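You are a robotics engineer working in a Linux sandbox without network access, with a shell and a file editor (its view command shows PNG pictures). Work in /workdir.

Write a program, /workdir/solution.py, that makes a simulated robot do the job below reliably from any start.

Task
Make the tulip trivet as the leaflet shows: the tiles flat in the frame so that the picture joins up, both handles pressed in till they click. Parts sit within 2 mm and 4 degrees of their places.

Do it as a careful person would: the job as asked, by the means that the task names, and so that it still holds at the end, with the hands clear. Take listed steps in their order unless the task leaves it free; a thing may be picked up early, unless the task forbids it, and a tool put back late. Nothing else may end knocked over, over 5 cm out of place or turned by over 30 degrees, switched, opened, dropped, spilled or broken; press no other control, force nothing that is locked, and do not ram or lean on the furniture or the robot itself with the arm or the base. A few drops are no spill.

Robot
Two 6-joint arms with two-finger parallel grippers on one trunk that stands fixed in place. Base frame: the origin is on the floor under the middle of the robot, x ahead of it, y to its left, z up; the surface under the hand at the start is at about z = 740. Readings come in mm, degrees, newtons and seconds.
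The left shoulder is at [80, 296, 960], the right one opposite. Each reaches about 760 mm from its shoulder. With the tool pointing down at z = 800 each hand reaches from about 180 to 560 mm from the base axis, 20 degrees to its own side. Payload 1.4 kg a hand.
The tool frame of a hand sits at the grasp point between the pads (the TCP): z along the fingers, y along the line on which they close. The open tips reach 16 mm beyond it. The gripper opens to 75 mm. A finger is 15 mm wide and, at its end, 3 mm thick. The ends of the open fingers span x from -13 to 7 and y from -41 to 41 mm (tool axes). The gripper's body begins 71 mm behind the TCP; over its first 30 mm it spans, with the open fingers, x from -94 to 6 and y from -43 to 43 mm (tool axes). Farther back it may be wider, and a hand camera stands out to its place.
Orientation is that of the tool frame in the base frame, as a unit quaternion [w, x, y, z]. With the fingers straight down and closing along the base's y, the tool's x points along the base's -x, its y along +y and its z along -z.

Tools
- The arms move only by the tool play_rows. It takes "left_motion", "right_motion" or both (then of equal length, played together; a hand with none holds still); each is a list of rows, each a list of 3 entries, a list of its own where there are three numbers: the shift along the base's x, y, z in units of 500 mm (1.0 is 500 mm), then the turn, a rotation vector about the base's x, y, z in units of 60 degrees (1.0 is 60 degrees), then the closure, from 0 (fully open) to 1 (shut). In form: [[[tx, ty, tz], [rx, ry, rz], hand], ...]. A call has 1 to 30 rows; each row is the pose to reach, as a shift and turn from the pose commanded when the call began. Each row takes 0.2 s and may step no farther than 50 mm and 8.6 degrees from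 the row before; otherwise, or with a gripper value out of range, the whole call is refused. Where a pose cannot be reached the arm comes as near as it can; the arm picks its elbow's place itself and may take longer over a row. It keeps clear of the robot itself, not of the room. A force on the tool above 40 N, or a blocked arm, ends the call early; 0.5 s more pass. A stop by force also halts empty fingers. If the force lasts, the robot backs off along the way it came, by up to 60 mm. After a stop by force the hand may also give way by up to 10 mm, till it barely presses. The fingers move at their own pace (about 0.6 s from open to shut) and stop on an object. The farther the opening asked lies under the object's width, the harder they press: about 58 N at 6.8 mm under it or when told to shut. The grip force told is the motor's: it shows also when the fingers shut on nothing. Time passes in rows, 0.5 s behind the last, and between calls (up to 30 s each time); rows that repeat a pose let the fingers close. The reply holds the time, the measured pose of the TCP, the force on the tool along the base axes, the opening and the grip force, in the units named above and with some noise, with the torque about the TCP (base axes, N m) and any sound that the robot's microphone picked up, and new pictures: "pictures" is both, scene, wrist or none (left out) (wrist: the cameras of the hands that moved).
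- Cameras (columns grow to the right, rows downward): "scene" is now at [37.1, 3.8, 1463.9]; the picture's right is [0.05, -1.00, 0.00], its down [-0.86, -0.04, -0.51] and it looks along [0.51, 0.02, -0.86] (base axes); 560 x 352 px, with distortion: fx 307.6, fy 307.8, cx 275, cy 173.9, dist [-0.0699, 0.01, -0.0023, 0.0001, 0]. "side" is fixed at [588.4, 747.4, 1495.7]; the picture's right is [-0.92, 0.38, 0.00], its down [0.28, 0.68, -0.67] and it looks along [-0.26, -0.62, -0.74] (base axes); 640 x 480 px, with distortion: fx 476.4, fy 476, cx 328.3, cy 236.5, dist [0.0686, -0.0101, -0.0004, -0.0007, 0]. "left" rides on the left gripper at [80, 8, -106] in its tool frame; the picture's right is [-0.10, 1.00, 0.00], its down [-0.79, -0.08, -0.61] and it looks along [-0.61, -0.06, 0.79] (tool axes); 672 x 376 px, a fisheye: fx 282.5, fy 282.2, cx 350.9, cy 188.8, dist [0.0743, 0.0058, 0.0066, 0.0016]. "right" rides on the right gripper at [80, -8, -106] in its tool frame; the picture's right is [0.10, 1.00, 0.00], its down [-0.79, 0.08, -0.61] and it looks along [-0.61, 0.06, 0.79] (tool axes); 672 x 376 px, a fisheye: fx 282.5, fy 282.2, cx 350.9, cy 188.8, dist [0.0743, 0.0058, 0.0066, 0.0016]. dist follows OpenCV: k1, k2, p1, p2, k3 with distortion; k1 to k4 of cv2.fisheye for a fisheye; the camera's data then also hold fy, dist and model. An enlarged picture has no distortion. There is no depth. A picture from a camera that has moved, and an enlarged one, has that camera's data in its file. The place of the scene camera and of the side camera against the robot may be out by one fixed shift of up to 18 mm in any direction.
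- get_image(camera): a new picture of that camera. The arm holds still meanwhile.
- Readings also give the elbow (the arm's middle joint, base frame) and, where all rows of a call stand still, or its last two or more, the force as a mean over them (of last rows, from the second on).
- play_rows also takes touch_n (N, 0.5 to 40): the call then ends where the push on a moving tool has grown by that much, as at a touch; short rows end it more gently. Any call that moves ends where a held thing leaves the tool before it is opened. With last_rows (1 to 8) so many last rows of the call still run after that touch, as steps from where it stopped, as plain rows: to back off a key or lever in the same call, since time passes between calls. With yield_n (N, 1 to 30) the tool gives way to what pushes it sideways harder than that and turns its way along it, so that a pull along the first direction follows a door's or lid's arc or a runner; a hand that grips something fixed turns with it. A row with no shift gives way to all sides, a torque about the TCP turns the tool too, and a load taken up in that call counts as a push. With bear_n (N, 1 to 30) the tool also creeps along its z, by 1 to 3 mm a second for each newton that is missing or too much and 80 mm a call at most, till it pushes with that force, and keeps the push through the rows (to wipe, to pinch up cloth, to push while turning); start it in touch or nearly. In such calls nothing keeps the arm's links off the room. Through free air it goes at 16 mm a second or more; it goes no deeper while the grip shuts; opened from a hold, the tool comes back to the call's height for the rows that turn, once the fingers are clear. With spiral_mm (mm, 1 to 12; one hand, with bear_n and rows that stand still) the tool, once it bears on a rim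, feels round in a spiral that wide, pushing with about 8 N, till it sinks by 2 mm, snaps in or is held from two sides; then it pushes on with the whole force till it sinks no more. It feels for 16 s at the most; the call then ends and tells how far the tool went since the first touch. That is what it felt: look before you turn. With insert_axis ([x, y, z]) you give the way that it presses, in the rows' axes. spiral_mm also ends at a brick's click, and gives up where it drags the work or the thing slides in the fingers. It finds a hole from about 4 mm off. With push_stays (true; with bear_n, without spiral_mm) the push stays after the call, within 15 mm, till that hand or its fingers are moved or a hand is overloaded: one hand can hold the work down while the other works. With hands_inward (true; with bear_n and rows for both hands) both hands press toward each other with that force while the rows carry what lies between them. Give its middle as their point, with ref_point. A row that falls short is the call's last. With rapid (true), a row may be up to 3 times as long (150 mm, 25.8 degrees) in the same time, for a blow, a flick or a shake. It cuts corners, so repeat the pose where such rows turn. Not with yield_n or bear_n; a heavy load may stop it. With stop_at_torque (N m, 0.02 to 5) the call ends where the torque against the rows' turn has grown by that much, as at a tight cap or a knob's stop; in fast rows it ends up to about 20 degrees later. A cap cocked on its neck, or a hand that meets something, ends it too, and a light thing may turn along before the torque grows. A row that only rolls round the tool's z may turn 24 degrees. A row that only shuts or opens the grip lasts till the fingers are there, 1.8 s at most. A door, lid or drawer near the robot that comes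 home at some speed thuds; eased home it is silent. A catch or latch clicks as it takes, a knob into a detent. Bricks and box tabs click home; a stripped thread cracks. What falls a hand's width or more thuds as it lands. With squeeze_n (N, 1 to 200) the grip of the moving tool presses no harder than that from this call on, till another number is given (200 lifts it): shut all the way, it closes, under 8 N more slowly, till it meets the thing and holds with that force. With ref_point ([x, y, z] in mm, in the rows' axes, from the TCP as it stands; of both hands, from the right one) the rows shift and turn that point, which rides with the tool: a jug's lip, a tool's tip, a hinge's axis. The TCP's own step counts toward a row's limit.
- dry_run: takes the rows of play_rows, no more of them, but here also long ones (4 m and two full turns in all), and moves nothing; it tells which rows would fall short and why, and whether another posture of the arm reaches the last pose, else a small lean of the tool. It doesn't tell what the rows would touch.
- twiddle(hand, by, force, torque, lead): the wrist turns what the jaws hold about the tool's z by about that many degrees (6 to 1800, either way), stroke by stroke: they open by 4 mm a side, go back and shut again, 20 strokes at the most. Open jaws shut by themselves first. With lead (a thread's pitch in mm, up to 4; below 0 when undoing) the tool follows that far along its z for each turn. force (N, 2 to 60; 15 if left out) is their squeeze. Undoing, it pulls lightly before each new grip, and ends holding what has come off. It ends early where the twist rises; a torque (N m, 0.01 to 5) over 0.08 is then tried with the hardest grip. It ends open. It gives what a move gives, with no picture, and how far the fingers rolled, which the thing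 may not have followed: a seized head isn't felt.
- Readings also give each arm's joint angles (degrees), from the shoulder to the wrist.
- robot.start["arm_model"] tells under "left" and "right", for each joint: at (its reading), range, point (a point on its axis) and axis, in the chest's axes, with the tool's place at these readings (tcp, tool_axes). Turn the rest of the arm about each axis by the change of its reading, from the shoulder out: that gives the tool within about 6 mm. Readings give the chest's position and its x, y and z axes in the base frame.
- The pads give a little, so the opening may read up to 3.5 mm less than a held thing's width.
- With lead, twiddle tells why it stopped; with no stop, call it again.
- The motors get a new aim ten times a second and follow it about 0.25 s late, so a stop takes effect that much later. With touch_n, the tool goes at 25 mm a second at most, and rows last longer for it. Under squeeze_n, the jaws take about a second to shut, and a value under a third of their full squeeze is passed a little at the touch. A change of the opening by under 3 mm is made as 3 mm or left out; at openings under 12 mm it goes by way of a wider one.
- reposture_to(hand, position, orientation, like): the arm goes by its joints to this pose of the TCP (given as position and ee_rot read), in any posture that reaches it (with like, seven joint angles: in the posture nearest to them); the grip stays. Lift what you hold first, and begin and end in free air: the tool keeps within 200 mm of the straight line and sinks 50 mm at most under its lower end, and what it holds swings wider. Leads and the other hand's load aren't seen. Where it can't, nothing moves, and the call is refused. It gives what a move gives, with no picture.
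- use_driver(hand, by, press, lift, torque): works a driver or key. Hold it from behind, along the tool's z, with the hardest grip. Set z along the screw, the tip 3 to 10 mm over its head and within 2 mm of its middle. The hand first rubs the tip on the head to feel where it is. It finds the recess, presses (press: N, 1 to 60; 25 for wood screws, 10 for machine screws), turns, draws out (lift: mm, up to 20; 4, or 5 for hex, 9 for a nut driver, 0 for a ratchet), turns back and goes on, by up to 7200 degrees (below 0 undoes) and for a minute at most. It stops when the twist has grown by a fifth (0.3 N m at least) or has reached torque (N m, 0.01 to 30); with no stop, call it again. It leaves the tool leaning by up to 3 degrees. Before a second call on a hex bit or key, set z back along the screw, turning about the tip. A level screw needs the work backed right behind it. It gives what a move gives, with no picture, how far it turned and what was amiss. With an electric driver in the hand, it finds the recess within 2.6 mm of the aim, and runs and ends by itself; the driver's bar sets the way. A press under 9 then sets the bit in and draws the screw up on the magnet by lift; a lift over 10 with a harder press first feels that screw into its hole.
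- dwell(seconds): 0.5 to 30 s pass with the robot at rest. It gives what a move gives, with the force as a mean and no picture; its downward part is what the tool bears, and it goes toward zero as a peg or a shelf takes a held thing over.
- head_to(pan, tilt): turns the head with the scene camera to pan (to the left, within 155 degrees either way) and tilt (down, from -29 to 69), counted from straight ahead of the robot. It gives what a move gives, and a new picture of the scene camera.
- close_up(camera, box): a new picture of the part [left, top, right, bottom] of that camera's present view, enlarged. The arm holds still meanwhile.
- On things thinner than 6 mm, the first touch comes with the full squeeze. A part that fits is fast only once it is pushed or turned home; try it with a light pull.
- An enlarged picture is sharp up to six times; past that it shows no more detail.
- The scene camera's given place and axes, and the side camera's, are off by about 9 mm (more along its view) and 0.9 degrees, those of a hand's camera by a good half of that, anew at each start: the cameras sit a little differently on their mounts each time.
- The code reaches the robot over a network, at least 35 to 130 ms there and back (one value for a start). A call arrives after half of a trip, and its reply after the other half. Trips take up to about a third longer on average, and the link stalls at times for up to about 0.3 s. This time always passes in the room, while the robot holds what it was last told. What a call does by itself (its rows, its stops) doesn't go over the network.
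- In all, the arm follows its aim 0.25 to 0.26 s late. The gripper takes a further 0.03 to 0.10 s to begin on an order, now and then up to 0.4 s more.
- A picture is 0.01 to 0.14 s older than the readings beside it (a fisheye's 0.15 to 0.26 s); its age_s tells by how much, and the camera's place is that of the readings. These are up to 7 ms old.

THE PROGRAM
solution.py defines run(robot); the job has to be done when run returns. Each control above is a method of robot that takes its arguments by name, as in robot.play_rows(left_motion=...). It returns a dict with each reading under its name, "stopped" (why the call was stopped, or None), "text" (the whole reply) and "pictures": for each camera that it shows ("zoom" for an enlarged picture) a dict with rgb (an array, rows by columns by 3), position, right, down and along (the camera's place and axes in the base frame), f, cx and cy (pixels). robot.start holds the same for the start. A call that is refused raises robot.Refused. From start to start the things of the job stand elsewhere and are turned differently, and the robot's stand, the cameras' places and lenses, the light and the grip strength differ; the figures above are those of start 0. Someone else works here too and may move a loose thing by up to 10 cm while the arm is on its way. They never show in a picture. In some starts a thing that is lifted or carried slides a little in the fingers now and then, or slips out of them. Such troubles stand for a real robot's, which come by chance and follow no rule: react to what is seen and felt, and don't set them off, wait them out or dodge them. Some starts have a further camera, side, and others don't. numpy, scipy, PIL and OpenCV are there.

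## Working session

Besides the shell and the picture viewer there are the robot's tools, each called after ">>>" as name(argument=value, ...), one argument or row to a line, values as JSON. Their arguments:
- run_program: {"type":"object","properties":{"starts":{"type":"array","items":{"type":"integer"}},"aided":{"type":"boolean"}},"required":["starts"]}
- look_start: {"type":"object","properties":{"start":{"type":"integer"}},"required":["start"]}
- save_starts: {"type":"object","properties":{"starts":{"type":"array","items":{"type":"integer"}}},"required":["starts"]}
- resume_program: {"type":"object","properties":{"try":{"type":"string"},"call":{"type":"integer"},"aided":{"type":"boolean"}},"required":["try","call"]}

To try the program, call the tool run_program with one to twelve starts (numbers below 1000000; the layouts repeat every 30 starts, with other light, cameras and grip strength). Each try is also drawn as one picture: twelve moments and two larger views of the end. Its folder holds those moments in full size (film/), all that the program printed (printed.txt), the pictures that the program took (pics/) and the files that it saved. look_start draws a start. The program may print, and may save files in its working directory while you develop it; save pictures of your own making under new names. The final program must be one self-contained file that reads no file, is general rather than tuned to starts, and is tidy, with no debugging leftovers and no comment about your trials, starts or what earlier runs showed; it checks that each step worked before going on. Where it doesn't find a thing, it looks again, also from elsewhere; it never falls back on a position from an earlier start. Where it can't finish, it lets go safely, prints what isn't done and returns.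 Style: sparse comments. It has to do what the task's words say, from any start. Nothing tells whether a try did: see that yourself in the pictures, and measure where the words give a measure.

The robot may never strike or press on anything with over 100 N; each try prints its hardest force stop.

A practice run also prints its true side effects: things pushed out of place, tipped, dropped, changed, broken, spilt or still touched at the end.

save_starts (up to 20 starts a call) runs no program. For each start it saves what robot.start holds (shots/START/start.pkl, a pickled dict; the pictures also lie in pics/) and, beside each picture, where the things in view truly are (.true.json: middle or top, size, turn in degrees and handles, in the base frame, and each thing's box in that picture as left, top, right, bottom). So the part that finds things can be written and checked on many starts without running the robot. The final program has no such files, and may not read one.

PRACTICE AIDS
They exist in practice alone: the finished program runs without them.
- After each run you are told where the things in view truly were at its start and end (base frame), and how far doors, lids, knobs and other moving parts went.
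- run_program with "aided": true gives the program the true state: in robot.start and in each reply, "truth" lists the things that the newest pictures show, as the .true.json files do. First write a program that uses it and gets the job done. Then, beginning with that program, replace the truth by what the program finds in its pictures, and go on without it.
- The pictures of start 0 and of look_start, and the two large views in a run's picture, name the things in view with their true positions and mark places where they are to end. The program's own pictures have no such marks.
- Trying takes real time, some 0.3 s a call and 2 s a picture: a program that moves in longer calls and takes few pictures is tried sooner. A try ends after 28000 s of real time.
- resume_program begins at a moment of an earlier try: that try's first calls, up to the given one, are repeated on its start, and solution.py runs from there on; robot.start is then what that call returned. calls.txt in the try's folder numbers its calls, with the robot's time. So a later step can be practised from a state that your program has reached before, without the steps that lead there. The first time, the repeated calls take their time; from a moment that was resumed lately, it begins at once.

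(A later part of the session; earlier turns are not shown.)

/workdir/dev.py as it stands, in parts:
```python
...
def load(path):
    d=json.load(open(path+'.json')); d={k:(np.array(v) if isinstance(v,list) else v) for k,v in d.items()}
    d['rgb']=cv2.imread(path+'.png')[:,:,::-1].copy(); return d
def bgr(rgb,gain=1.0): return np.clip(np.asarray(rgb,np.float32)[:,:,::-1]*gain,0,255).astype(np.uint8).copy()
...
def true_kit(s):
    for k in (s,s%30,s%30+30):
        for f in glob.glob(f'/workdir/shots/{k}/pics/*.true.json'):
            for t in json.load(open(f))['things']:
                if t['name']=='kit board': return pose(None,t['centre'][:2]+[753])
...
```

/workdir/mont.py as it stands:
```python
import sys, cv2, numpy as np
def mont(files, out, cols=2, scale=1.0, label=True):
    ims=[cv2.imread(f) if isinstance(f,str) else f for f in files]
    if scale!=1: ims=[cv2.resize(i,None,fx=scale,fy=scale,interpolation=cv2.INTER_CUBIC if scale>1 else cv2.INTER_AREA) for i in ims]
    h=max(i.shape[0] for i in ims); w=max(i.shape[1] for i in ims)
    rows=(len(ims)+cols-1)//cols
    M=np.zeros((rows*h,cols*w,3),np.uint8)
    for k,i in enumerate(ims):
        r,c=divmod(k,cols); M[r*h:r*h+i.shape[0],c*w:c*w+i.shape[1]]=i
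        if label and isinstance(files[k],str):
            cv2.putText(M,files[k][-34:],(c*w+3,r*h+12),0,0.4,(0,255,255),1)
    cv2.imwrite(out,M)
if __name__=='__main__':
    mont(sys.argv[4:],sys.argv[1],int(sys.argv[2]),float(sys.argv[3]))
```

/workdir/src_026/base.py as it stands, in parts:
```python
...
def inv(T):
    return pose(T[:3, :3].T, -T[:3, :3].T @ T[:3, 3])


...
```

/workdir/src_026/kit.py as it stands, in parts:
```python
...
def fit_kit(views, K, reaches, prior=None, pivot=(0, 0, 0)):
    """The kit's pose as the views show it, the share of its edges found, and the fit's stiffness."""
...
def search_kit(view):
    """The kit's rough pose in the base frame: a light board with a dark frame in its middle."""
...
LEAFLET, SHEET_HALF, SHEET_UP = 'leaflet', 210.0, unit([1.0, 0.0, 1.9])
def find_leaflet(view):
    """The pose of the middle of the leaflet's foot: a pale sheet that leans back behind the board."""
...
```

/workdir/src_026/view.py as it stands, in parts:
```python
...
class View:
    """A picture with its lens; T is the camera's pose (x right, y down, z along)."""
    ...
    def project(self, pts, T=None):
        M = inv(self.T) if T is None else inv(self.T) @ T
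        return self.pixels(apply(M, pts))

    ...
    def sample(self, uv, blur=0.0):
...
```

View /workdir/v/b.png

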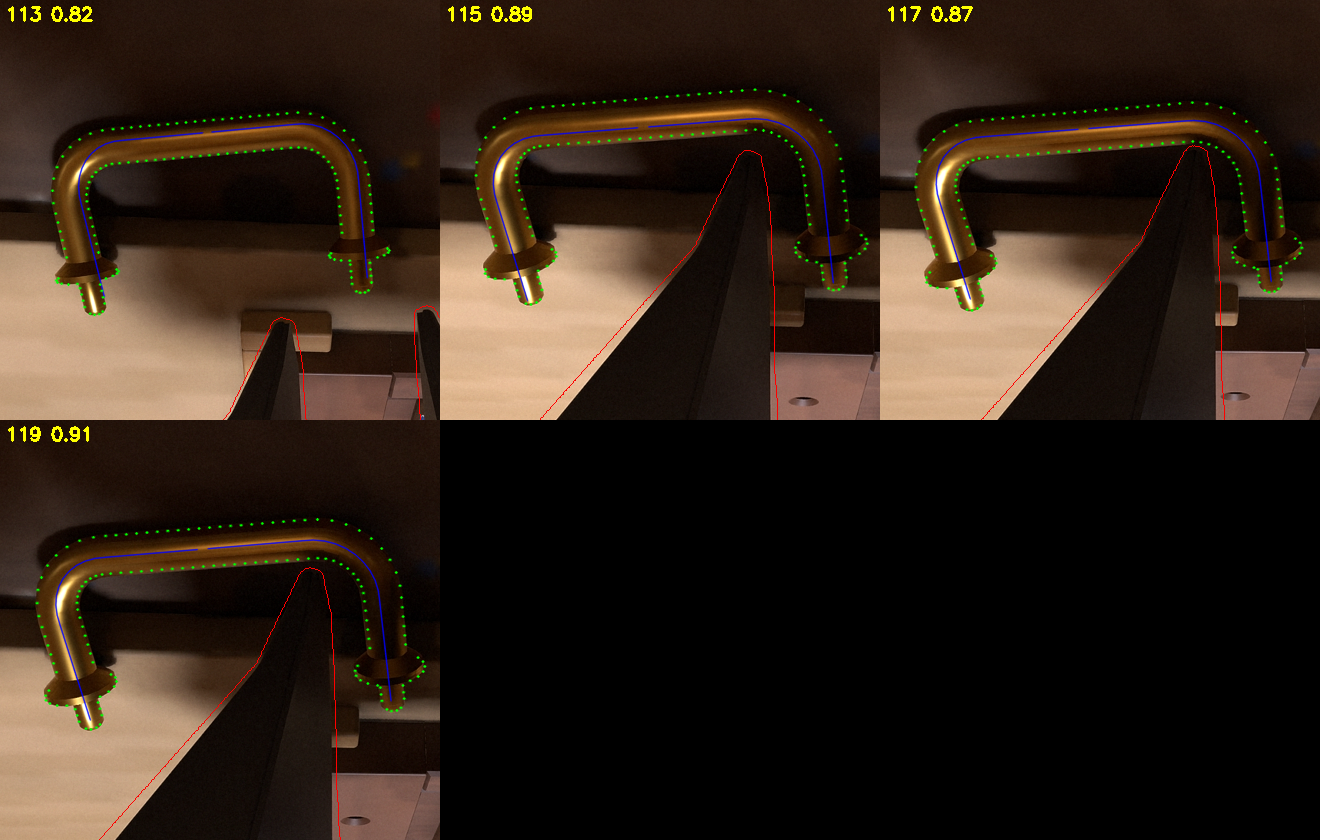

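View /workdir/v/a.png

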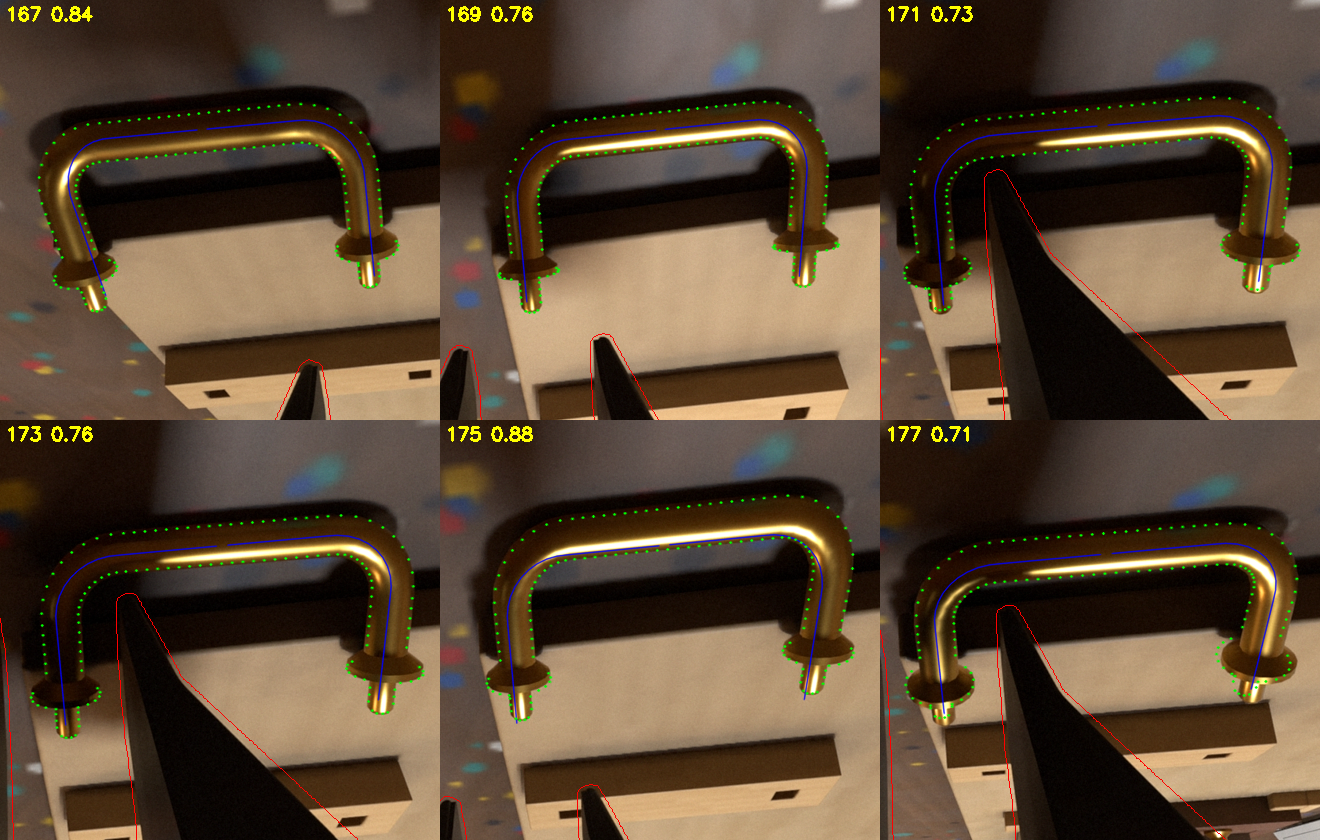

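```bash
cd /workdir; ./mk.sh final; wc solution.py; python3 - <<'E'
import ast,re,collections
src=open('solution.py').read(); t=ast.parse(src)
names=collections.Counter(n.id for n in ast.walk(t) if isinstance(n,ast.Name) and isinstance(n.ctx,ast.Load))
attrs=collections.Counter(n.attr for n in ast.walk(t) if isinstance(n,ast.Attribute) and isinstance(n.ctx,ast.Load))
for n in t.body:
    if isinstance(n,(ast.FunctionDef,ast.ClassDef)) and not names[n.name]: print('unused def',n.name)
    if isinstance(n,ast.ClassDef):
        for m in n.body:
            if isinstance(m,ast.FunctionDef) and not attrs[m.name] and not m.name.startswith('__'): print('unused method',m.name)
    if isinstance(n,ast.Assign):
        for x in ast.walk(n):
            if isinstance(x,ast.Name) and isinstance(x.ctx,ast.Store) and not names[x.id] and x.id!='_': print('unused const',x.id)
for n in ast.walk(t):
    if isinstance(n,ast.Attribute) and isinstance(n.ctx,ast.Store) and not attrs[n.attr]: print('unused attr',n.attr)
    if isinstance(n,ast.FunctionDef):
        ld={x.id for x in ast.walk(n) if isinstance(x,ast.Name) and isinstance(x.ctx,ast.Load)}
        st={x.id for x in ast.walk(n) if isinstance(x,ast.Name) and isinstance(x.ctx,ast.Store)}|{a.arg for a in n.args.args}
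        u=st-ld-{'_','self'}
        if u: print('unused local',n.name,u)
print(max(map(len,src.split('\n'))), sum(len(l)>140 for l in src.split('\n')))
E
grep -n 'log(\|keep(\|dump(' solution.py; grep -v '^ *[A-Za-z0-9+/=]\{80,\}' src/picture.py | cut -c1-170; cat src/view.py src/edges.py
```

```text
  2265  13917 112142 solution.py
unused method on_level
unused def run
unused local handle_picks {'name'}
unused local drag {'attempt'}
unused local seat_handle {'attempt'}
unused attr force
147 5
304:    return np.log(rgb + 8.0) @ np.array([-1.0, 2.0, -1.0], np.float32)
335:        return np.diff(np.log(light), axis=1)
357:    light = np.log(brightness(rgb))
513:        match = cv2.matchTemplate(np.log(brightness(top_view(view, T, xs, ys)[0])), pattern, cv2.TM_CCOEFF_NORMED)
531:        a, b = (np.log(view.sample(view.project(places + pts @ rz(-yaw)), 1.0).min(-1) + 10).mean(1) for pts in (inside, outside))
544:FACES = {name: np.log(ARTWORK[k // 3 * 54:k // 3 * 54 + 54, k % 3 * 54:k % 3 * 54 + 54].astype(np.float32) + 14)
576:    return np.log(rgb + 0.07 * level + 1), seen, grid
683:    r, g, b = np.moveaxis(np.log(image + 0.25 * np.median(image[have]) + 1), -1, 0)
838:    r, g, b = np.moveaxis(np.log(rgb + 6.0), -1, 0)


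# The finished picture as the leaflet shows it from above: a JPEG with one pixel to the millimetre.
PICTURE = """
"""


# ---------------------------------------------------------------- pictures

class View:
    """A picture with its lens; T is the camera's pose (x right, y down, z along)."""

    def __init__(self, pic, T=None):
        self.rgb = np.asarray(pic['rgb'], np.float32)
        self.h, self.w = self.rgb.shape[:2]
        self.f = np.array([pic['f'], pic.get('fy', pic['f'])])
        self.c = np.array([pic['cx'], pic['cy']])
        self.dist = pic.get('dist')
        self.fisheye = pic.get('model') == 'fisheye'
        u, _, vt = np.linalg.svd(np.array([pic['right'], pic['down'], pic['along']]).T)
        self.given = pose(u @ vt, pic['position'])
        self.T = self.given if T is None else T
        self.mask = None
        self._blurred = {}

    def pixels(self, P):
        """Pixels of points given in the camera's axes."""
        P = np.asarray(P, float)
        if self.fisheye:
            r = np.maximum(np.hypot(P[..., 0], P[..., 1]), 1e-9)
            t = np.minimum(np.arctan2(r, P[..., 2]), 1.6)
            k, s = self.dist, t * t
            xy = P[..., :2] * (t * (1 + s * (k[0] + s * (k[1] + s * (k[2] + s * k[3])))) / r)[..., None]
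        else:
            xy = P[..., :2] / np.maximum(P[..., 2:], 1e-3)
            if self.dist is not None:
                k1, k2, p1, p2, k3 = self.dist
                x, y = xy[..., 0], xy[..., 1]
                s = np.minimum(x * x + y * y, 3.0)
                g = 1 + s * (k1 + s * (k2 + s * k3))
                xy = np.stack([x * g + 2 * p1 * x * y + p2 * (s + 2 * x * x),
                               y * g + p1 * (s + 2 * y * y) + 2 * p2 * x * y], -1)
        return xy * self.f + self.c - 0.5

    def project(self, pts, T=None):
        M = inv(self.T) if T is None else inv(self.T) @ T
        return self.pixels(apply(M, pts))

    def rays(self, uv):
        """Directions, in outer axes, of the rays through pixels."""
        uv = np.asarray(uv, float)
        xy = (uv + 0.5 - self.c) / self.f
        for _ in range(12):
            if self.fisheye:
                t = np.maximum(np.linalg.norm(xy, axis=-1, keepdims=True), 1e-9)
                d = np.concatenate([xy / t * np.sin(t), np.cos(t)], -1)
            else:
                d = np.concatenate([xy, np.ones_like(xy[..., :1])], -1)
            xy = xy + 0.7 * (uv - self.pixels(d)) / self.f
        return unit(d) @ self.T[:3, :3].T

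    def on_level(self, uv, z):
        d = self.rays(uv)
        return self.T[:3, 3] + d * ((z - self.T[2, 3]) / d[..., 2:])

    def sees(self, uv, margin=2):
        ok = (uv[..., 0] > margin) & (uv[..., 0] < self.w - 1 - margin) & \
             (uv[..., 1] > margin) & (uv[..., 1] < self.h - 1 - margin)
        if self.mask is not None:
            ok &= self.mask[np.clip(uv[..., 1], 0, self.h - 1).astype(int), np.clip(uv[..., 0], 0, self.w - 1).astype(int)]
        return ok

    def sample(self, uv, blur=0.0):
        blur = round(blur, 1)
        if blur not in self._blurred:
            self._blurred[blur] = cv2.GaussianBlur(self.rgb, (0, 0), blur) if blur else self.rgb
        m = np.asarray(uv, np.float32)
        grid = m if m.ndim == 3 else m.reshape(1, -1, 2)
        out = cv2.remap(self._blurred[blur], grid, None, cv2.INTER_LINEAR, borderMode=cv2.BORDER_REPLICATE)
        return out.reshape(m.shape[:-1] + (3,))


# ---------------------------------------------------------------- fitting models to edges

def brightness(rgb):
    return rgb @ np.array([0.3, 0.55, 0.15], np.float32) + 8.0


def paleness(rgb):
    """High on the board's yellow wood and low on the frame's red wood, in light and in shade."""
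    return np.log(rgb + 8.0) @ np.array([-1.0, 2.0, -1.0], np.float32)


def find_edges(view, T, pts, dirs, outs, reach, slope, spread=2.0):
    """Looks across each model edge for the picture's edge.

    slope maps colour profiles (inside to outside) to an edge strength between their samples.
    Gives the pixels found, the normals and the strengths.
    """
    uv = view.project(pts, T)
    tan = view.project(pts + 0.3 * dirs, T) - uv
    tan /= np.linalg.norm(tan, axis=1, keepdims=True) + 1e-9
    nor = np.stack([-tan[:, 1], tan[:, 0]], 1)
    nor *= np.where(((view.project(pts + 0.3 * outs, T) - uv) * nor).sum(1) < 0, -1, 1)[:, None]
    step = 0.5 if reach < 8 else 1.0
    s = np.arange(-reach - 2 * step, reach + 2.1 * step, step)
    grid = uv[:, None] + s[None, :, None] * nor[:, None]
    rgb = sum(view.sample(grid + t * spread * tan[:, None], 0.7 * step / 0.5) for t in (-1, -0.5, 0, 0.5, 1)) / 5
    g = slope(rgb) / step
    mid = (s[1:] + s[:-1]) / 2
    peak = (g[:, 1:-1] >= g[:, :-2]) & (g[:, 1:-1] >= g[:, 2:]) & view.sees(grid[:, 1:-2])
    k = np.argmax(np.where(peak, g[:, 1:-1], 0) * (1 - 0.5 * (mid[1:-1] / (reach + step)) ** 2), 1) + 1
    i = np.arange(len(pts))
    a, b, c = g[i, k - 1], g[i, k], g[i, k + 1]
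    at = mid[k] + step * np.clip(0.5 * (a - c) / np.minimum(a - 2 * b + c, -1e-9), -0.5, 0.5)
    return uv + at[:, None] * nor, nor, np.where(peak[i, k - 1], np.maximum(b, 0), 0) * view.sees(uv)


def rising(rgb):
    light = brightness(rgb)
    if rgb.shape[1] > 22:
        return np.diff(np.log(light), axis=1)
    return np.diff(light, axis=1) / light.mean(1, keepdims=True)


def falling(rgb):
    return -rising(rgb)


def changing(rgb):
    return np.linalg.norm(np.diff(rgb, axis=1), axis=2) / (1.7 * brightness(rgb).mean(1, keepdims=True))


def onto_board(rgb):
    tint = 3.0 * np.diff(cv2.GaussianBlur(paleness(rgb), (7, 1), 1.0), axis=1)
    return tint if rgb.shape[1] > 22 else np.sqrt(np.maximum(tint, 0) * changing(rgb))


def off_board(rgb):
    return np.sqrt(np.maximum(onto_board(rgb[:, ::-1])[:, ::-1] + 0.01, 0) * np.maximum(falling(rgb), 0))


def dark_line(rgb):
    light = np.log(brightness(rgb))
    light = (light[:, 1:] + light[:, :-1]) / 2
    hollow = cv2.morphologyEx(light, cv2.MORPH_BLACKHAT, np.ones((1, 11), np.uint8), borderType=cv2.BORDER_REPLICATE)
    return 0.4 * cv2.GaussianBlur(hollow, (7, 1), 1.2)


def stiffness_of(mm, degrees, axes=np.eye(3)):
    """The weight of a belief that holds within so many mm and degrees along these axes."""
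    A = np.kron(np.eye(2), axes)
    return A @ np.diag(1 / np.concatenate([np.broadcast_to(mm, 3), np.broadcast_to(degrees, 3)]) ** 2) @ A.T


def settle(T, terms, sigma, prior=None, pivot=(0, 0, 0), rounds=4):
    """Robust pose that puts model points on the edges found.

    terms: (view, points, pixels, normals, weights); prior: (pose, stiffness).
    """
    P = pose(None, pivot)
    steps = np.diag([0.1] * 3 + [0.05] * 3)

    def misfit(M):
        return np.concatenate([((v.project(p, M) - uv) * n).sum(1) for v, p, uv, n, _ in terms])

    def moved(x):
        return nudged(T @ P, x) @ inv(P)

    weight = np.concatenate([t[4] for t in terms])
    for k in range(rounds):
        r = misfit(T)
        J = np.stack([(misfit(moved(d)) - r) / d.sum() for d in steps], 1)
        s = sigma * (2.0 if k == 0 else 1.0)
        w = weight / (1 + (r / s) ** 2) ** 2 / s ** 2
        H, g = J.T @ (J * w[:, None]) + 1e-3 * np.eye(6), J.T @ (w * r)
        if prior is not None:
            H, g = H + prior[1], g + prior[1] @ np.concatenate(gap(prior[0] @ P, T @ P))
        T = moved(-np.linalg.solve(H, g))
    return T, misfit(T), H
```

```bash
cd /workdir; cat src/kit.py src/tile.py
```

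```text
# ---------------------------------------------------------------- the kit: board and frame
# All planning is in the kit's axes: origin on the board under the frame's middle, x away from the robot, z up.

BOARD, TABLE, BOARD_HEIGHT = (100.0, 370.0), -13.0, 753.0
FRAME, FRAME_TOP, POCKET_FLOOR, PITCH = (69.0, 127.0), 14.0, 9.0, 58.0
POCKET_HALF, WALL_TOP = 27.6, (27.8, 12.8)
HOLE_X, HOLE_Y = 32.0, 111.0
HOLDER, HOLDERS_AT, HOLDER_TOP = (45.0, 11.0), ((-50.0, 300.0), (-50.0, -305.0)), 12.0


def box_outline(half, eye, z, step, corner, facing, centre=(0, 0)):
    """Points, tangents and outward directions along those sides of a rectangle that face the eye, or away."""
    pts, dirs, outs = [np.zeros((0, 3))], [np.zeros((0, 3))], [np.zeros((0, 3))]
    for axis, sign in ((0, 1), (0, -1), (1, 1), (1, -1)):
        out, along = sign * np.eye(3)[axis], np.eye(3)[1 - axis]
        n = int(2 * (half[1 - axis] - corner) / step) + 1
        t = np.linspace(-1, 1, n) * (half[1 - axis] - corner)
        p = np.append(centre, z) + out * half[axis] + t[:, None] * along
        sight = eye - p[0]
        if facing == (sight @ out > 0.06 * sight[2]):
            if sight @ out < 0:
                p += 0.5 * (unit(out * sight[2] - UP * (sight @ out)) - out - UP)
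            pts.append(p)
            dirs.append(np.tile(along, (n, 1)))
            outs.append(np.tile(out, (n, 1)))
    return np.concatenate(pts), np.concatenate(dirs), np.concatenate(outs)


def hole_outlines(eye):
    """The far rims of the four bores, where the countersink meets the dark."""
    pts, dirs, outs = [], [], []
    for x in (-HOLE_X, HOLE_X):
        for y in (-HOLE_Y, HOLE_Y):
            c = np.array([x, y, FRAME_TOP - 2.0])
            sight = c - eye
            steep = np.hypot(*sight[:2]) < -0.9 * sight[2]
            a = np.arctan2(sight[1], sight[0]) + np.radians(np.arange(-180, 180, 30) if steep else np.arange(-75, 76, 30))
            out = np.stack([np.cos(a), np.sin(a), 0 * a], 1)
            pts.append(c + 2.5 * out)
            dirs.append(np.cross(UP, out))
            outs.append(out)
    return np.concatenate(pts), np.concatenate(dirs), np.concatenate(outs)


def wall_outlines(eye, focal, offset, z, inward):
    """A line along each pocket wall that faces the eye."""
    pts, dirs, outs = [np.zeros((0, 3))], [np.zeros((0, 3))], [np.zeros((0, 3))]
    for row in (-0.5, 0.5):
        for column in (-1, 0, 1):
            for out in np.array([[1.0, 0, 0], [-1, 0, 0], [0, 1, 0], [0, -1, 0]]):
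                along = np.cross(UP, out)
                p = [row * PITCH, column * PITCH, z] + offset * out + np.arange(-21, 22, 6)[:, None] * along
                sight = p - eye
                p = p[4.0 * focal * (sight @ out) / (sight ** 2).sum(1) > 2.0]
                pts.append(p)
                dirs.append(np.tile(along, (len(p), 1)))
                outs.append(np.tile(-out if inward else out, (len(p), 1)))
    return np.concatenate(pts), np.concatenate(dirs), np.concatenate(outs)


def kit_terms(view, K, reach):
    eye = apply(inv(K), view.T[:3, 3])
    parts = [(box_outline(FRAME, eye, FRAME_TOP - 1.0, 3.0, 21.0, False), onto_board, 1.0, 2.0),
             (box_outline(BOARD, eye, -0.5, 8.0, 4.0, False), off_board, 0.5, 2.0)]
    if reach > 3:
        parts += [(wall_outlines(eye, view.f[0], POCKET_HALF, POCKET_FLOOR + 2.3, True), dark_line, 1.0, 2.0),
                  (box_outline(FRAME, eye, FRAME_TOP / 2, 3.0, 21.0, True), onto_board, 0.4 if reach > 6 else 0.02, 2.0),
                  (box_outline(BOARD, eye, TABLE / 2, 8.0, 4.0, True), off_board, 0.4 if reach > 6 else 0.02, 2.0)]
    else:
        parts += [(box_outline(FRAME, eye, 0.0, 3.0, 21.0, True), rising, 0.5, 2.0),
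                  (box_outline(np.subtract(FRAME, 0.45), eye, FRAME_TOP - 0.7, 3.0, 21.0, True), changing, 0.5, 2.0),
                  (box_outline(BOARD, eye, -0.5, 8.0, 4.0, True), falling, 0.3, 2.0),
                  (wall_outlines(eye, view.f[0], POCKET_HALF, POCKET_FLOOR, True), rising, 0.6, 2.0),
                  (wall_outlines(eye, view.f[0], *WALL_TOP, False), rising, 0.6, 2.0),
                  (hole_outlines(eye), rising, 1.0, 0.3)]
    terms, count = [], 0.0
    for (pts, dirs, outs), slope, worth, spread in parts:
        seen = view.sees(view.project(pts, K), 4)
        if spread < 1:
            seen &= np.linalg.norm(pts - eye, axis=1) < 0.8 * view.f[0]
        if seen.any():
            uv, nor, strength = find_edges(view, K, pts[seen], dirs[seen], outs[seen], reach, slope, spread)
            terms.append((view, pts[seen], uv, nor, worth * np.clip(strength / 0.06 - 0.3, 0, 1)))
            count += worth * seen.sum()
    return terms, count


def fit_kit(views, K, reaches, prior=None, pivot=(0, 0, 0)):
    """The kit's pose as the views show it, the share of its edges found, and the fit's stiffness."""
    for reach in reaches:
        found = [kit_terms(v, K, reach) for v in views]
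        terms = [t for f in found for t in f[0]]
        if not terms:
            return K, 0.0, np.zeros((6, 6))
        K, misfit, H = settle(K, terms, max(0.5, reach / 3), prior, pivot)
    weight = np.concatenate([t[4] for t in terms])
    return K, (weight * (np.abs(misfit) < 1.0)).sum() / sum(f[1] for f in found), H


def top_view(view, T, xs, ys):
    """The plane z = 0 of T as seen from above, rows along xs and columns along ys."""
    grid = np.stack([*np.meshgrid(xs, ys, indexing='ij'), np.zeros((len(xs), len(ys)))], -1)
    uv = view.project(grid, T)
    return view.sample(uv), view.sees(uv)


def search_kit(view):
    """The kit's rough pose in the base frame: a light board with a dark frame in its middle."""
    step = 4.0
    x, y = np.meshgrid(np.arange(-124, 125, step), np.arange(-392, 393, step), indexing='ij')
    board = (np.abs(x) < BOARD[0]) & (np.abs(y) < BOARD[1])
    frame = (np.abs(x) < FRAME[0]) & (np.abs(y) < FRAME[1])
    pattern = (board & ~frame).astype(np.float32)
    xs, ys = np.arange(-380, 381, step), np.arange(-760, 761, step)
    best = (0.0, None)
    for yaw in range(-30, 31, 3):
        T = pose(rz(yaw), [480, 0, BOARD_HEIGHT])
        match = cv2.matchTemplate(np.log(brightness(top_view(view, T, xs, ys)[0])), pattern, cv2.TM_CCOEFF_NORMED)
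        _, score, _, (j, i) = cv2.minMaxLoc(match)
        if score > best[0]:
            best = (score, T @ pose(None, [xs[i] - x[0, 0], ys[j] - y[0, 0], 0]))
    return best[1]


LEAFLET, SHEET_HALF, SHEET_UP = 'leaflet', 210.0, unit([1.0, 0.0, 1.9])


def find_leaflet(view):
    """The pose of the middle of the leaflet's foot: a pale sheet that leans back behind the board."""
    foot, side = np.linspace(-200, 200, 21)[:, None] * [0, 1, 0], np.arange(15, 120, 15)[:, None] * SHEET_UP
    inside, outside = (np.concatenate([foot + (SHEET_UP * d if d > 0 else [d, 0, 0]), side + [0, SHEET_HALF - d, 0],
                                       side - [0, SHEET_HALF - d, 0]]) for d in (5, -7))
    places = np.stack(np.meshgrid(np.arange(110, 260, 4), np.arange(-220, 221, 5), [TABLE]), -1).reshape(-1, 1, 3)
    best = (-np.inf, None)
    for yaw in range(-16, 17, 2):
        a, b = (np.log(view.sample(view.project(places + pts @ rz(-yaw)), 1.0).min(-1) + 10).mean(1) for pts in (inside, outside))
        best = max(best, ((a - b).max(), pose(rz(yaw), places[np.argmax(a - b), 0])), key=lambda fit: fit[0])
    return best[1]


# ---------------------------------------------------------------- seeing tiles
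# Tile axes: origin in the middle of the painted face, x to the picture's top, y to its left.

TILES = ('yellow tulip', 'red tulip', 'purple tulip', 'two-leaf', 'stem', 'one-leaf')
TILE_HALF, TILE_THICK = 27.0, 10.0
CELL = {name: (1 - k // 3 * 2, 1 - k % 3) for k, name in enumerate(TILES)}
FACE_GRID = 0.997 * np.arange(26.5, -27, -1.0)
ARTWORK = cv2.imdecode(np.frombuffer(base64.b64decode(PICTURE), np.uint8), cv2.IMREAD_COLOR)[:, :, ::-1]
FACES = {name: np.log(ARTWORK[k // 3 * 54:k // 3 * 54 + 54, k % 3 * 54:k % 3 * 54 + 54].astype(np.float32) + 14)
         for k, name in enumerate(TILES)}


def seat_of(name):
    """A tile's place in the kit's axes."""
    row, column = CELL[name]
    return pose(None, [row * PITCH / 2, column * PITCH, POCKET_FLOOR + TILE_THICK])


def shows_face(eye, least):
    """Whether a camera, given in a tile's axes, stands high enough over the face to read it."""
    return unit(eye[:3, 3])[2] > least


def detail(image, valid, fine, coarse):
    """Band-pass of the valid part of an image, which takes out light and shade."""
    v = valid.astype(np.float32)

    def smooth(s):
        return cv2.GaussianBlur(image * v[..., None], (0, 0), s, borderType=cv2.BORDER_CONSTANT) / \
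            (cv2.GaussianBlur(v, (0, 0), s, borderType=cv2.BORDER_CONSTANT)[..., None] + 1e-4)
    return smooth(fine) - smooth(coarse)


def log_patch(view, T, xs, ys):
    grid = np.stack([*np.meshgrid(xs, ys, indexing='ij'), np.zeros((len(xs), len(ys)))], -1)
    uv = view.project(grid, T)
    scale = view.f[0] / np.linalg.norm(T[:3, 3] - view.T[:3, 3]) * abs(xs[1] - xs[0])
    rgb = view.sample(uv, round(0.35 * scale * 2) / 2 if scale > 1.5 else 0.0)
    seen = view.sees(uv)
    level = np.percentile(rgb[seen], 80) if seen.any() else 200.0
    return np.log(rgb + 0.07 * level + 1), seen, grid


def fit_tile(view, name, T, bands=((2.0, 9.0), (1.0, 5.0), (0.6, 3.0)), sure=(20.0, 20.0)):
    """Refines a tile's pose on its painted face; gives the pose and how alike the face looks."""
    start, alike = T, 0.0
    inner = np.zeros((54, 54), bool)
    inner[1:-1, 1:-1] = True
    stiff = stiffness_of(*sure)
    for fine, coarse in bands:
        for _ in range(8):
            patch, seen, grid = log_patch(view, T, FACE_GRID, FACE_GRID)
            valid = seen & inner
            eye = apply(inv(T), view.T[:3, 3])
            if valid.mean() < 0.35 or eye[2] < 0.12 * np.linalg.norm(eye):
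                return T, 0.0
            got, want = detail(patch, valid, fine, coarse), detail(FACES[name], valid, fine, coarse)
            a, b = got[valid], want[valid]
            alike = float((a * b).sum() / np.sqrt((a * a).sum() * (b * b).sum() + 1e-9))
            gain = np.sqrt(cv2.GaussianBlur((want ** 2).sum(-1) * valid, (0, 0), 10) /
                           (cv2.GaussianBlur((got ** 2).sum(-1) * valid, (0, 0), 10) + 1e-9))
            got = got * gain[..., None]
            du, dv = (-g[valid] for g in np.gradient((got + want) / 2, axis=(0, 1)))
            p = grid[valid]
            moves = np.stack([np.tile(a, (len(p), 1)) for a in T[:3, :3]] +
                             [np.radians(np.cross(a, p)) for a in T[:3, :3]], 1)
            sight = p - eye
            slide = moves[..., :2] - moves[..., 2:] * (sight[:, :2] / sight[:, 2:])[:, None]
            J = du[..., None] * slide[:, None, :, 0] + dv[..., None] * slide[:, None, :, 1]
            r = (got - want)[valid]
            size = np.linalg.norm(r, axis=1)
            noise = np.percentile(size, 75) + 0.01
            w = 1 / (1 + (size / (2 * noise)) ** 2) / (3 * noise) ** 2 / max(1.0, 2 * fine) ** 2
            Jw = (J * w[:, None, None]).reshape(-1, 6)
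            x = -np.linalg.solve(Jw.T @ J.reshape(-1, 6) + stiff, Jw.T @ r.ravel() + stiff @ np.concatenate(gap(start, T)))
            T = nudged(T, x / max(1.0, np.abs(x).max() / 6))
            if np.abs(x).max() < 0.05 * fine:
                break
    return T, alike


def match_tile(view, names, T, radius, turns, leans):
    """Best rough (likeness, name, pose) among shifts, turns and leans about the pose T."""
    xs = np.arange(round(radius / 2) + 13, -round(radius / 2) - 14, -1) * 2.0
    full = np.ones((27, 27), bool)
    small = {n: detail(cv2.resize(FACES[n], (27, 27), interpolation=cv2.INTER_AREA), full, 0.9, 8.0) for n in names}
    quarters = range(4) if max(turns) - min(turns) > 60 else (0,)
    best = (-1.0, None, T)
    for lean in leans:
        for turn in turns:
            M = pose(rot(lean) @ T[:3, :3] @ rz(turn), T[:3, 3])
            patch, seen, _ = log_patch(view, M, xs, xs)
            patch = detail(patch, seen, 0.9, 12.0) * seen[..., None]
            for n in names:
                for k in quarters:
                    match = cv2.matchTemplate(patch, np.ascontiguousarray(np.rot90(small[n], k)), cv2.TM_CCOEFF_NORMED)
                    _, score, _, (j, i) = cv2.minMaxLoc(np.nan_to_num(match))
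                    if score > best[0]:
                        best = (score, n, M @ pose(rz(90 * k), [xs[i + 13], xs[j + 13], 0]))
    return best


LEVEL = [(0, 0, 0)]
LEANS = [(20 * np.cos(a), 20 * np.sin(a), 0) for a in np.arange(8) * np.pi / 4]
ALL_TURNS = range(0, 90, 10)


def identify_tile(view, names, point, radius=24):
    """(likeness, name, pose) of the tile near a point, whichever way it lies."""
    best = (0.0, None, None)
    for leans in (LEVEL, LEANS[::2], LEANS[1::2], np.multiply(LEANS, 1.7)):
        score, name, T = match_tile(view, names, pose(None, point), radius, ALL_TURNS, leans)
        if score > 0.25:
            T, alike = fit_tile(view, name, T, ((2.0, 9.0), (1.0, 5.0)), ((30.0, 30.0, 2.0), 12.0))
            if alike > best[0] and tilt_of(T) < 50:
                best = (alike, name, T)
        if best[0] > 0.85:
            break
    return best


def peaks(score, count, spacing):
    top = (score == cv2.dilate(score, np.ones((spacing, spacing), np.uint8))) & (score > 0)
    at = np.argwhere(top)
    return at[np.argsort(-score[top])[:count]]


def table_map(views, z, step):
    """The table top from above, pieced together from the views."""
    xs, ys = np.arange(-330, 250, step), np.arange(-620, 620, step)
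    image, have = np.zeros((len(xs), len(ys), 3), np.float32), np.zeros((len(xs), len(ys)), bool)
    for v in sorted(views, key=lambda v: v.f[0]):
        rgb, seen = top_view(v, pose(None, [0, 0, z]), xs, ys)
        image[seen], have = rgb[seen], have | seen
    return image, have, xs, ys


def best_view(views, point, size=45.0):
    """The sharpest view that shows all round a point."""
    ring = point + size * np.array([[1, 1, 0], [1, -1, 0], [-1, 1, 0], [-1, -1, 0]])
    return max(views, key=lambda v: (v.sees(v.project(ring)).sum(), v.f[0]))


def find_tiles(views, names):
    """Poses of those of the named tiles that the views show."""
    z = TILE_THICK - 2
    image, have, xs, ys = table_map(views, z, 2.5)
    r, g, b = np.moveaxis(np.log(image + 0.25 * np.median(image[have]) + 1), -1, 0)
    light = cv2.GaussianBlur(g, (0, 0), 6) - np.median(g[have])
    tints = ((TILES[:1], np.minimum(r, g) - b), (TILES[1:2], r - np.maximum(g, b)),
             (TILES[2:3], np.minimum(r + 0.3, b) - g), (TILES[3:], g - np.maximum(r, b)))
    found = {}
    for group, tint in tints:
        group = [n for n in group if n in names]
        tint = np.clip(tint - np.median(tint[have]) - 0.1, 0, 0.5) * have
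        score = cv2.GaussianBlur(tint, (0, 0), 3.5) * np.clip(light + 0.3, 0.05, 1.0)
        for i, j in peaks(score, 10 if group else 0, 15):
            point = np.array([xs[i], ys[j], z])
            if any(np.linalg.norm(T[:2, 3] - point[:2]) < 25 for _, T in found.values()):
                continue
            alike, name, T = identify_tile(best_view(views, point), group, point)
            if alike > max(0.62, found.get(name, (0,))[0]):
                found[name] = (alike, T)
            if all(found.get(n, (0,))[0] > 0.78 for n in group):
                break
    return {n: T for n, (_, T) in found.items()}
```

```bash
cd /workdir; ls shots | tr '\n' ' '; cat > t_lf2.py <<'E'
exec(open('dev.py').read())
ims=[]
for d in sorted(glob.glob('shots/*'),key=lambda s:int(s.split('/')[1]))[:20]:
    for f in glob.glob(d+'/pics/*scene.true.json'):
        t=[t for t in json.load(open(f))['things'] if t['name']=='leaflet']
        im=cv2.imread(f.replace('.true.json','.png'))
        if t:
            l,tp,r,b=[int(v) for v in t[0]['box']]
            c=im[max(tp,0):b+2,max(l,0):r]
            c=cv2.resize(c,(330,170),interpolation=cv2.INTER_CUBIC); cv2.putText(c,d[6:],(5,20),0,0.6,(0,0,255),2); ims.append(c)
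mont(ims,'v/a.png',4)
E
python3 t_lf2.py
```

```text
0 1 10 11 12 13 14 15 16 17 18 19 2 3 30 31 32 33 34 35 36 37 38 39 4 40 41 42 43 44 45 46 47 48 49 5 6 7 8 9 
```

View /workdir/v/a.png

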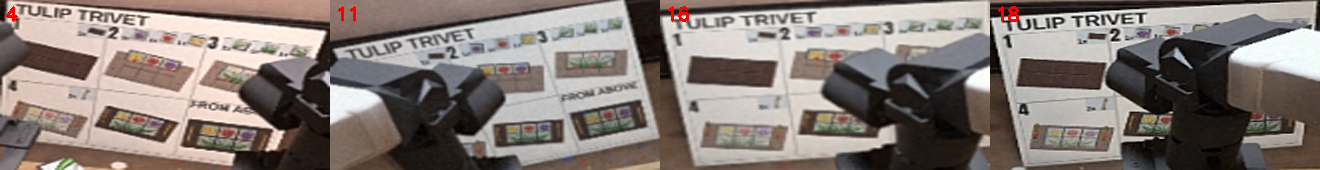

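```bash
cd /workdir; ls runs | tr '\n' ' ' | cut -c1-1500; ls runs/027_start19/pics | head; cat > t_lf2.py <<'E'
exec(open('dev.py').read())
ims={}
for d in sorted(glob.glob('runs/0[12]*_start*'))+sorted(glob.glob('runs/008*_start*')):
    s=int(d.split('start')[1])
    fs=sorted(glob.glob(d+'/pics/*scene.png'))
    fs=[f for f in fs if not f.endswith('000_scene.png')]
    if s in ims or not fs: continue
    try:
        v=View(load(fs[0][:-4])); K=search_kit(v); K,q,_=fit_kit([v],K,(8,4,2)); v.T=inv(K)@v.T
        L=find_leaflet(v)
    except Exception as e: continue
    g=np.arange(290,-5,-1.5)[:,None,None]*SHEET_UP+np.arange(215,-215,-1.5)[None,:,None]*np.array([0,1,0])
    c=bgr(v.sample(v.project(g,L))); cv2.putText(c,str(s),(5,20),0,0.6,(0,0,255),2); ims[s]=c
mont([ims[s] for s in sorted(ims)],'v/a.png',5)
E
python3 t_lf2.py
```

```text
002_start0 004_start3 005_start0 006_start0 007_start0 007_start1 008_start0 008_start1 008_start2 008_start3 008_start4 008_start5 008_start6 008_start7 008_start8 008_start9 009_start1 009_start2 009_start3 010_start1 010_start3 010_start4 011_start1 011_start3 012_start1 013_start1 014_start1 014_start2 015_start1 016_start1 017_start1 017_start2 017_start3 018_start0 018_start4 019_start0 019_start4 020_start0 021_start0 021_start1 021_start2 021_start3 021_start4 021_start5 022_start0 023_start0 023_start1 023_start2 023_start3 023_start4 023_start5 024_start10 024_start11 024_start6 024_start7 024_start8 024_start9 025_start10 025_start12 025_start13 025_start14 026_start13 026_start15 026_start16 026_start17 026_start18 026_start3 027_start13 027_start16 027_start17 027_start19 027_start3 
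000_left.json
000_left.png
000_right.json
000_right.png
000_scene.json
000_scene.png
000_side.json
000_side.png
002_scene.json
002_scene.png
```

View /workdir/v/a.png

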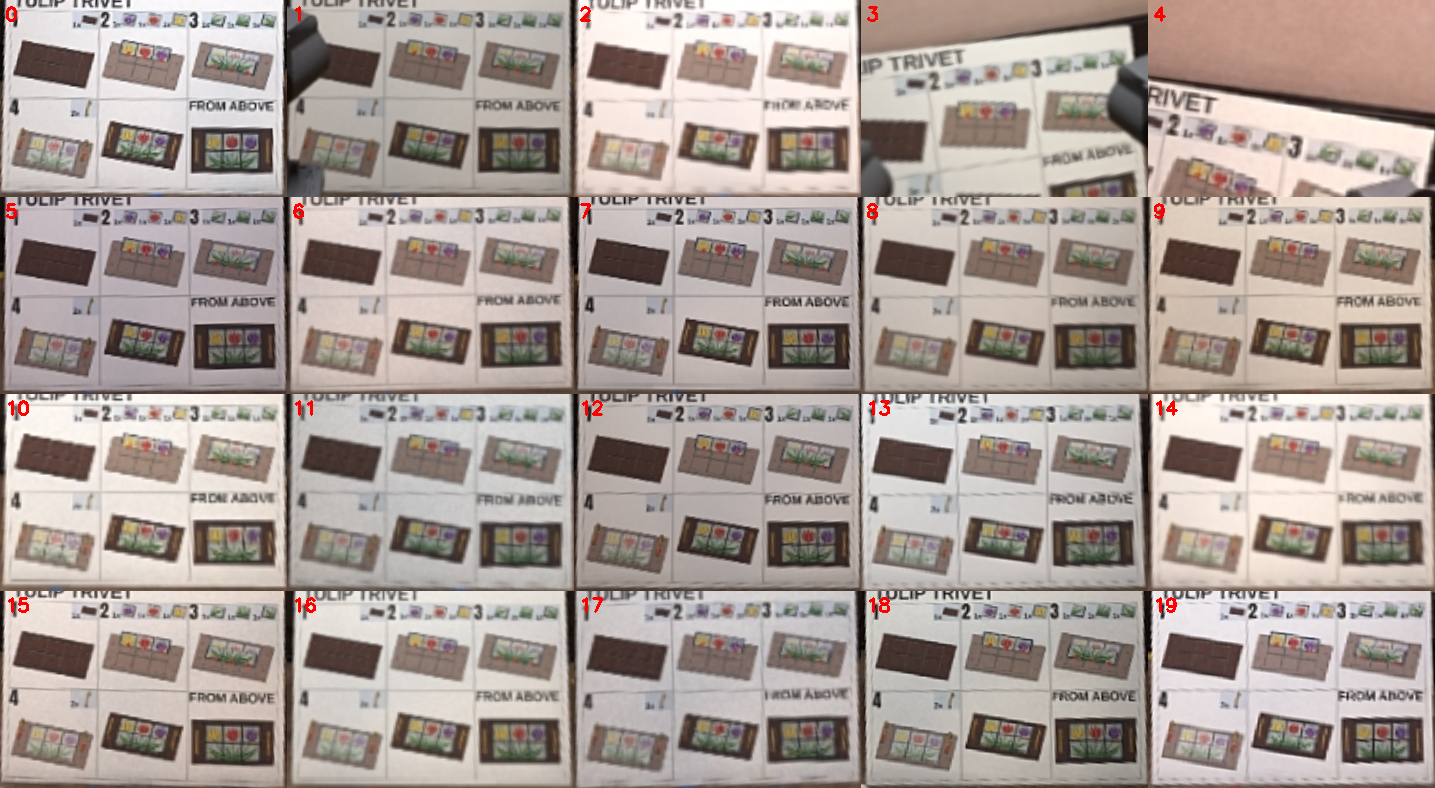

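```bash
cd /workdir; grep -h PRESS runs/02[3-7]_*/log.txt | awk '{print $7}' | sort -n | uniq -c | tr '\n' ';'; echo; grep PRESS runs/02[3-7]_*/log.txt | awk '$7>=26' | cut -c6-140; grep -h 'setback:' runs/02[4-7]_*/log.txt | sed 's/.*setback: //; s/\(red\|yellow\|purple\) tulip\|stem\|one-leaf\|two-leaf/TILE/; s/\(first\|second\) handle/HANDLE/; s/[0-9]\+//g' | cut -c1-70 | sort | uniq -c | sort -rn; awk 'length>135 {print FILENAME": "FNR": "length}' src/{base,view,edges,kit,tile,gripper,handle,motion,site,plan,rig,job}.py | tr '\n' ' '
```

```text
      2 14;     10 18;     12 22;     14 26;      7 30;      1 34;
023_start0/log.txt:294 151 PRESS second handle left 26 [-0.20 1.40 5.0] snap [-1.00 -0.76 -1.96]
023_start4/log.txt:260 138 PRESS first handle left 26 [-1.70 0.80 29.5] snap [-5.9 -0.01 0.28]
024_start11/log.txt:498 260 PRESS second handle right 26 [0.40 0.70 24.6] snap [2.38 -0.68 -4.2]
024_start7/log.txt:496 235 PRESS first handle left 26 [-3.8 1.90 25.4] snap [1.63 -0.49 -0.95]
024_start7/log.txt:591 278 PRESS second handle right 26 [0.20 -0.30 22.8] snap [-3.3 0.07 0.37]
024_start8/log.txt:380 220 PRESS second handle right 30 [1.90 0.10 26.2] snap [0.80 0.07 -1.74]
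024_start9/log.txt:276 159 PRESS first handle right 34 [-3.2 -2.20 32.5] snap [2.47 0.04 -2.71]
025_start10/log.txt:440 228 PRESS second handle left 30 [4.4 -1.00 27.2] snap [2.70 0.17 -1.07]
025_start12/log.txt:310 167 PRESS first handle right 30 [1.10 0.40 28.0] snap [0.83 -2.60 -4.2]
025_start14/log.txt:359 198 PRESS second handle right 30 [-0.90 0.60 27.9] snap [0.22 -0.21 -5.2]
026_start13/log.txt:330 163 PRESS first handle right 26 [4.3 1.00 25.0] snap [-0.35 0.18 -1.50]
026_start13/log.txt:400 200 PRESS second handle left 26 [3.9 -1.60 25.1] snap [0.05 0.08 1.45]
026_start15/log.txt:241 129 PRESS first handle left 30 [-1.70 0.80 27.4] snap [4.5 -0.62 -2.20]
026_start17/log.txt:369 167 PRESS first handle left 26 [-2.40 1.10 24.2] snap [0.34 0.07 -1.39]
026_start17/log.txt:426 196 PRESS second handle right 26 [-0.70 -0.40 24.7] snap [-0.02 -0.31 -3.2]
026_start18/log.txt:345 177 PRESS first handle left 26 [1.40 -0.90 25.2] snap [-0.05 -1.17 -3.5]
026_start3/log.txt:512 249 PRESS second handle right 30 [-1.20 0.90 27.6] snap [-1.84 -2.77 -4.0]
027_start13/log.txt:282 158 PRESS first handle right 26 [0.60 0.50 24.9] snap [0.65 0.16 -1.52]
027_start13/log.txt:344 189 PRESS second handle left 26 [-2.00 -0.20 24.5] snap [1.99 -0.48 0.22]
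027_start17/log.txt:227 123 PRESS first handle left 26 [-1.30 0.20 25.7] snap [2.41 0.10 -1.07]
027_start19/log.txt:352 182 PRESS second handle right 26 [-0.20 0.10 24.1] snap [1.14 -0.93 -3.7]
027_start3/log.txt:409 207 PRESS second handle right 30 [0.90 1.30 28.0] snap [-0.44 -1.28 -7.0]
     13 the TILE slipped out
     12 stopped in row  (right hand): the force on the tool passed its limit a
      9 the TILE does not go in
      7 the fingers do not get round the TILE
      5 the fingers missed the HANDLE
      5 the TILE is not where it was
      2 the hands do not meet
      2 the fingers do not get round the HANDLE
      2 the HANDLE cannot be handed over as it is held
      2 no grip reaches the HANDLE
      1 the HANDLE slipped out
      1 something holds the left hand up
src/handle.py: 88: 139 src/motion.py: 15: 146 src/motion.py: 114: 138 src/motion.py: 125: 136 src/motion.py: 204: 136 src/site.py: 33: 143 src/plan.py: 88: 143 src/plan.py: 124: 140 src/plan.py: 224: 138 src/plan.py: 265: 147 src/rig.py: 231: 136 src/job.py: 149: 174 src/job.py: 176: 140 src/job.py: 228: 164 src/job.py: 283: 139 src/job.py: 295: 143 
```

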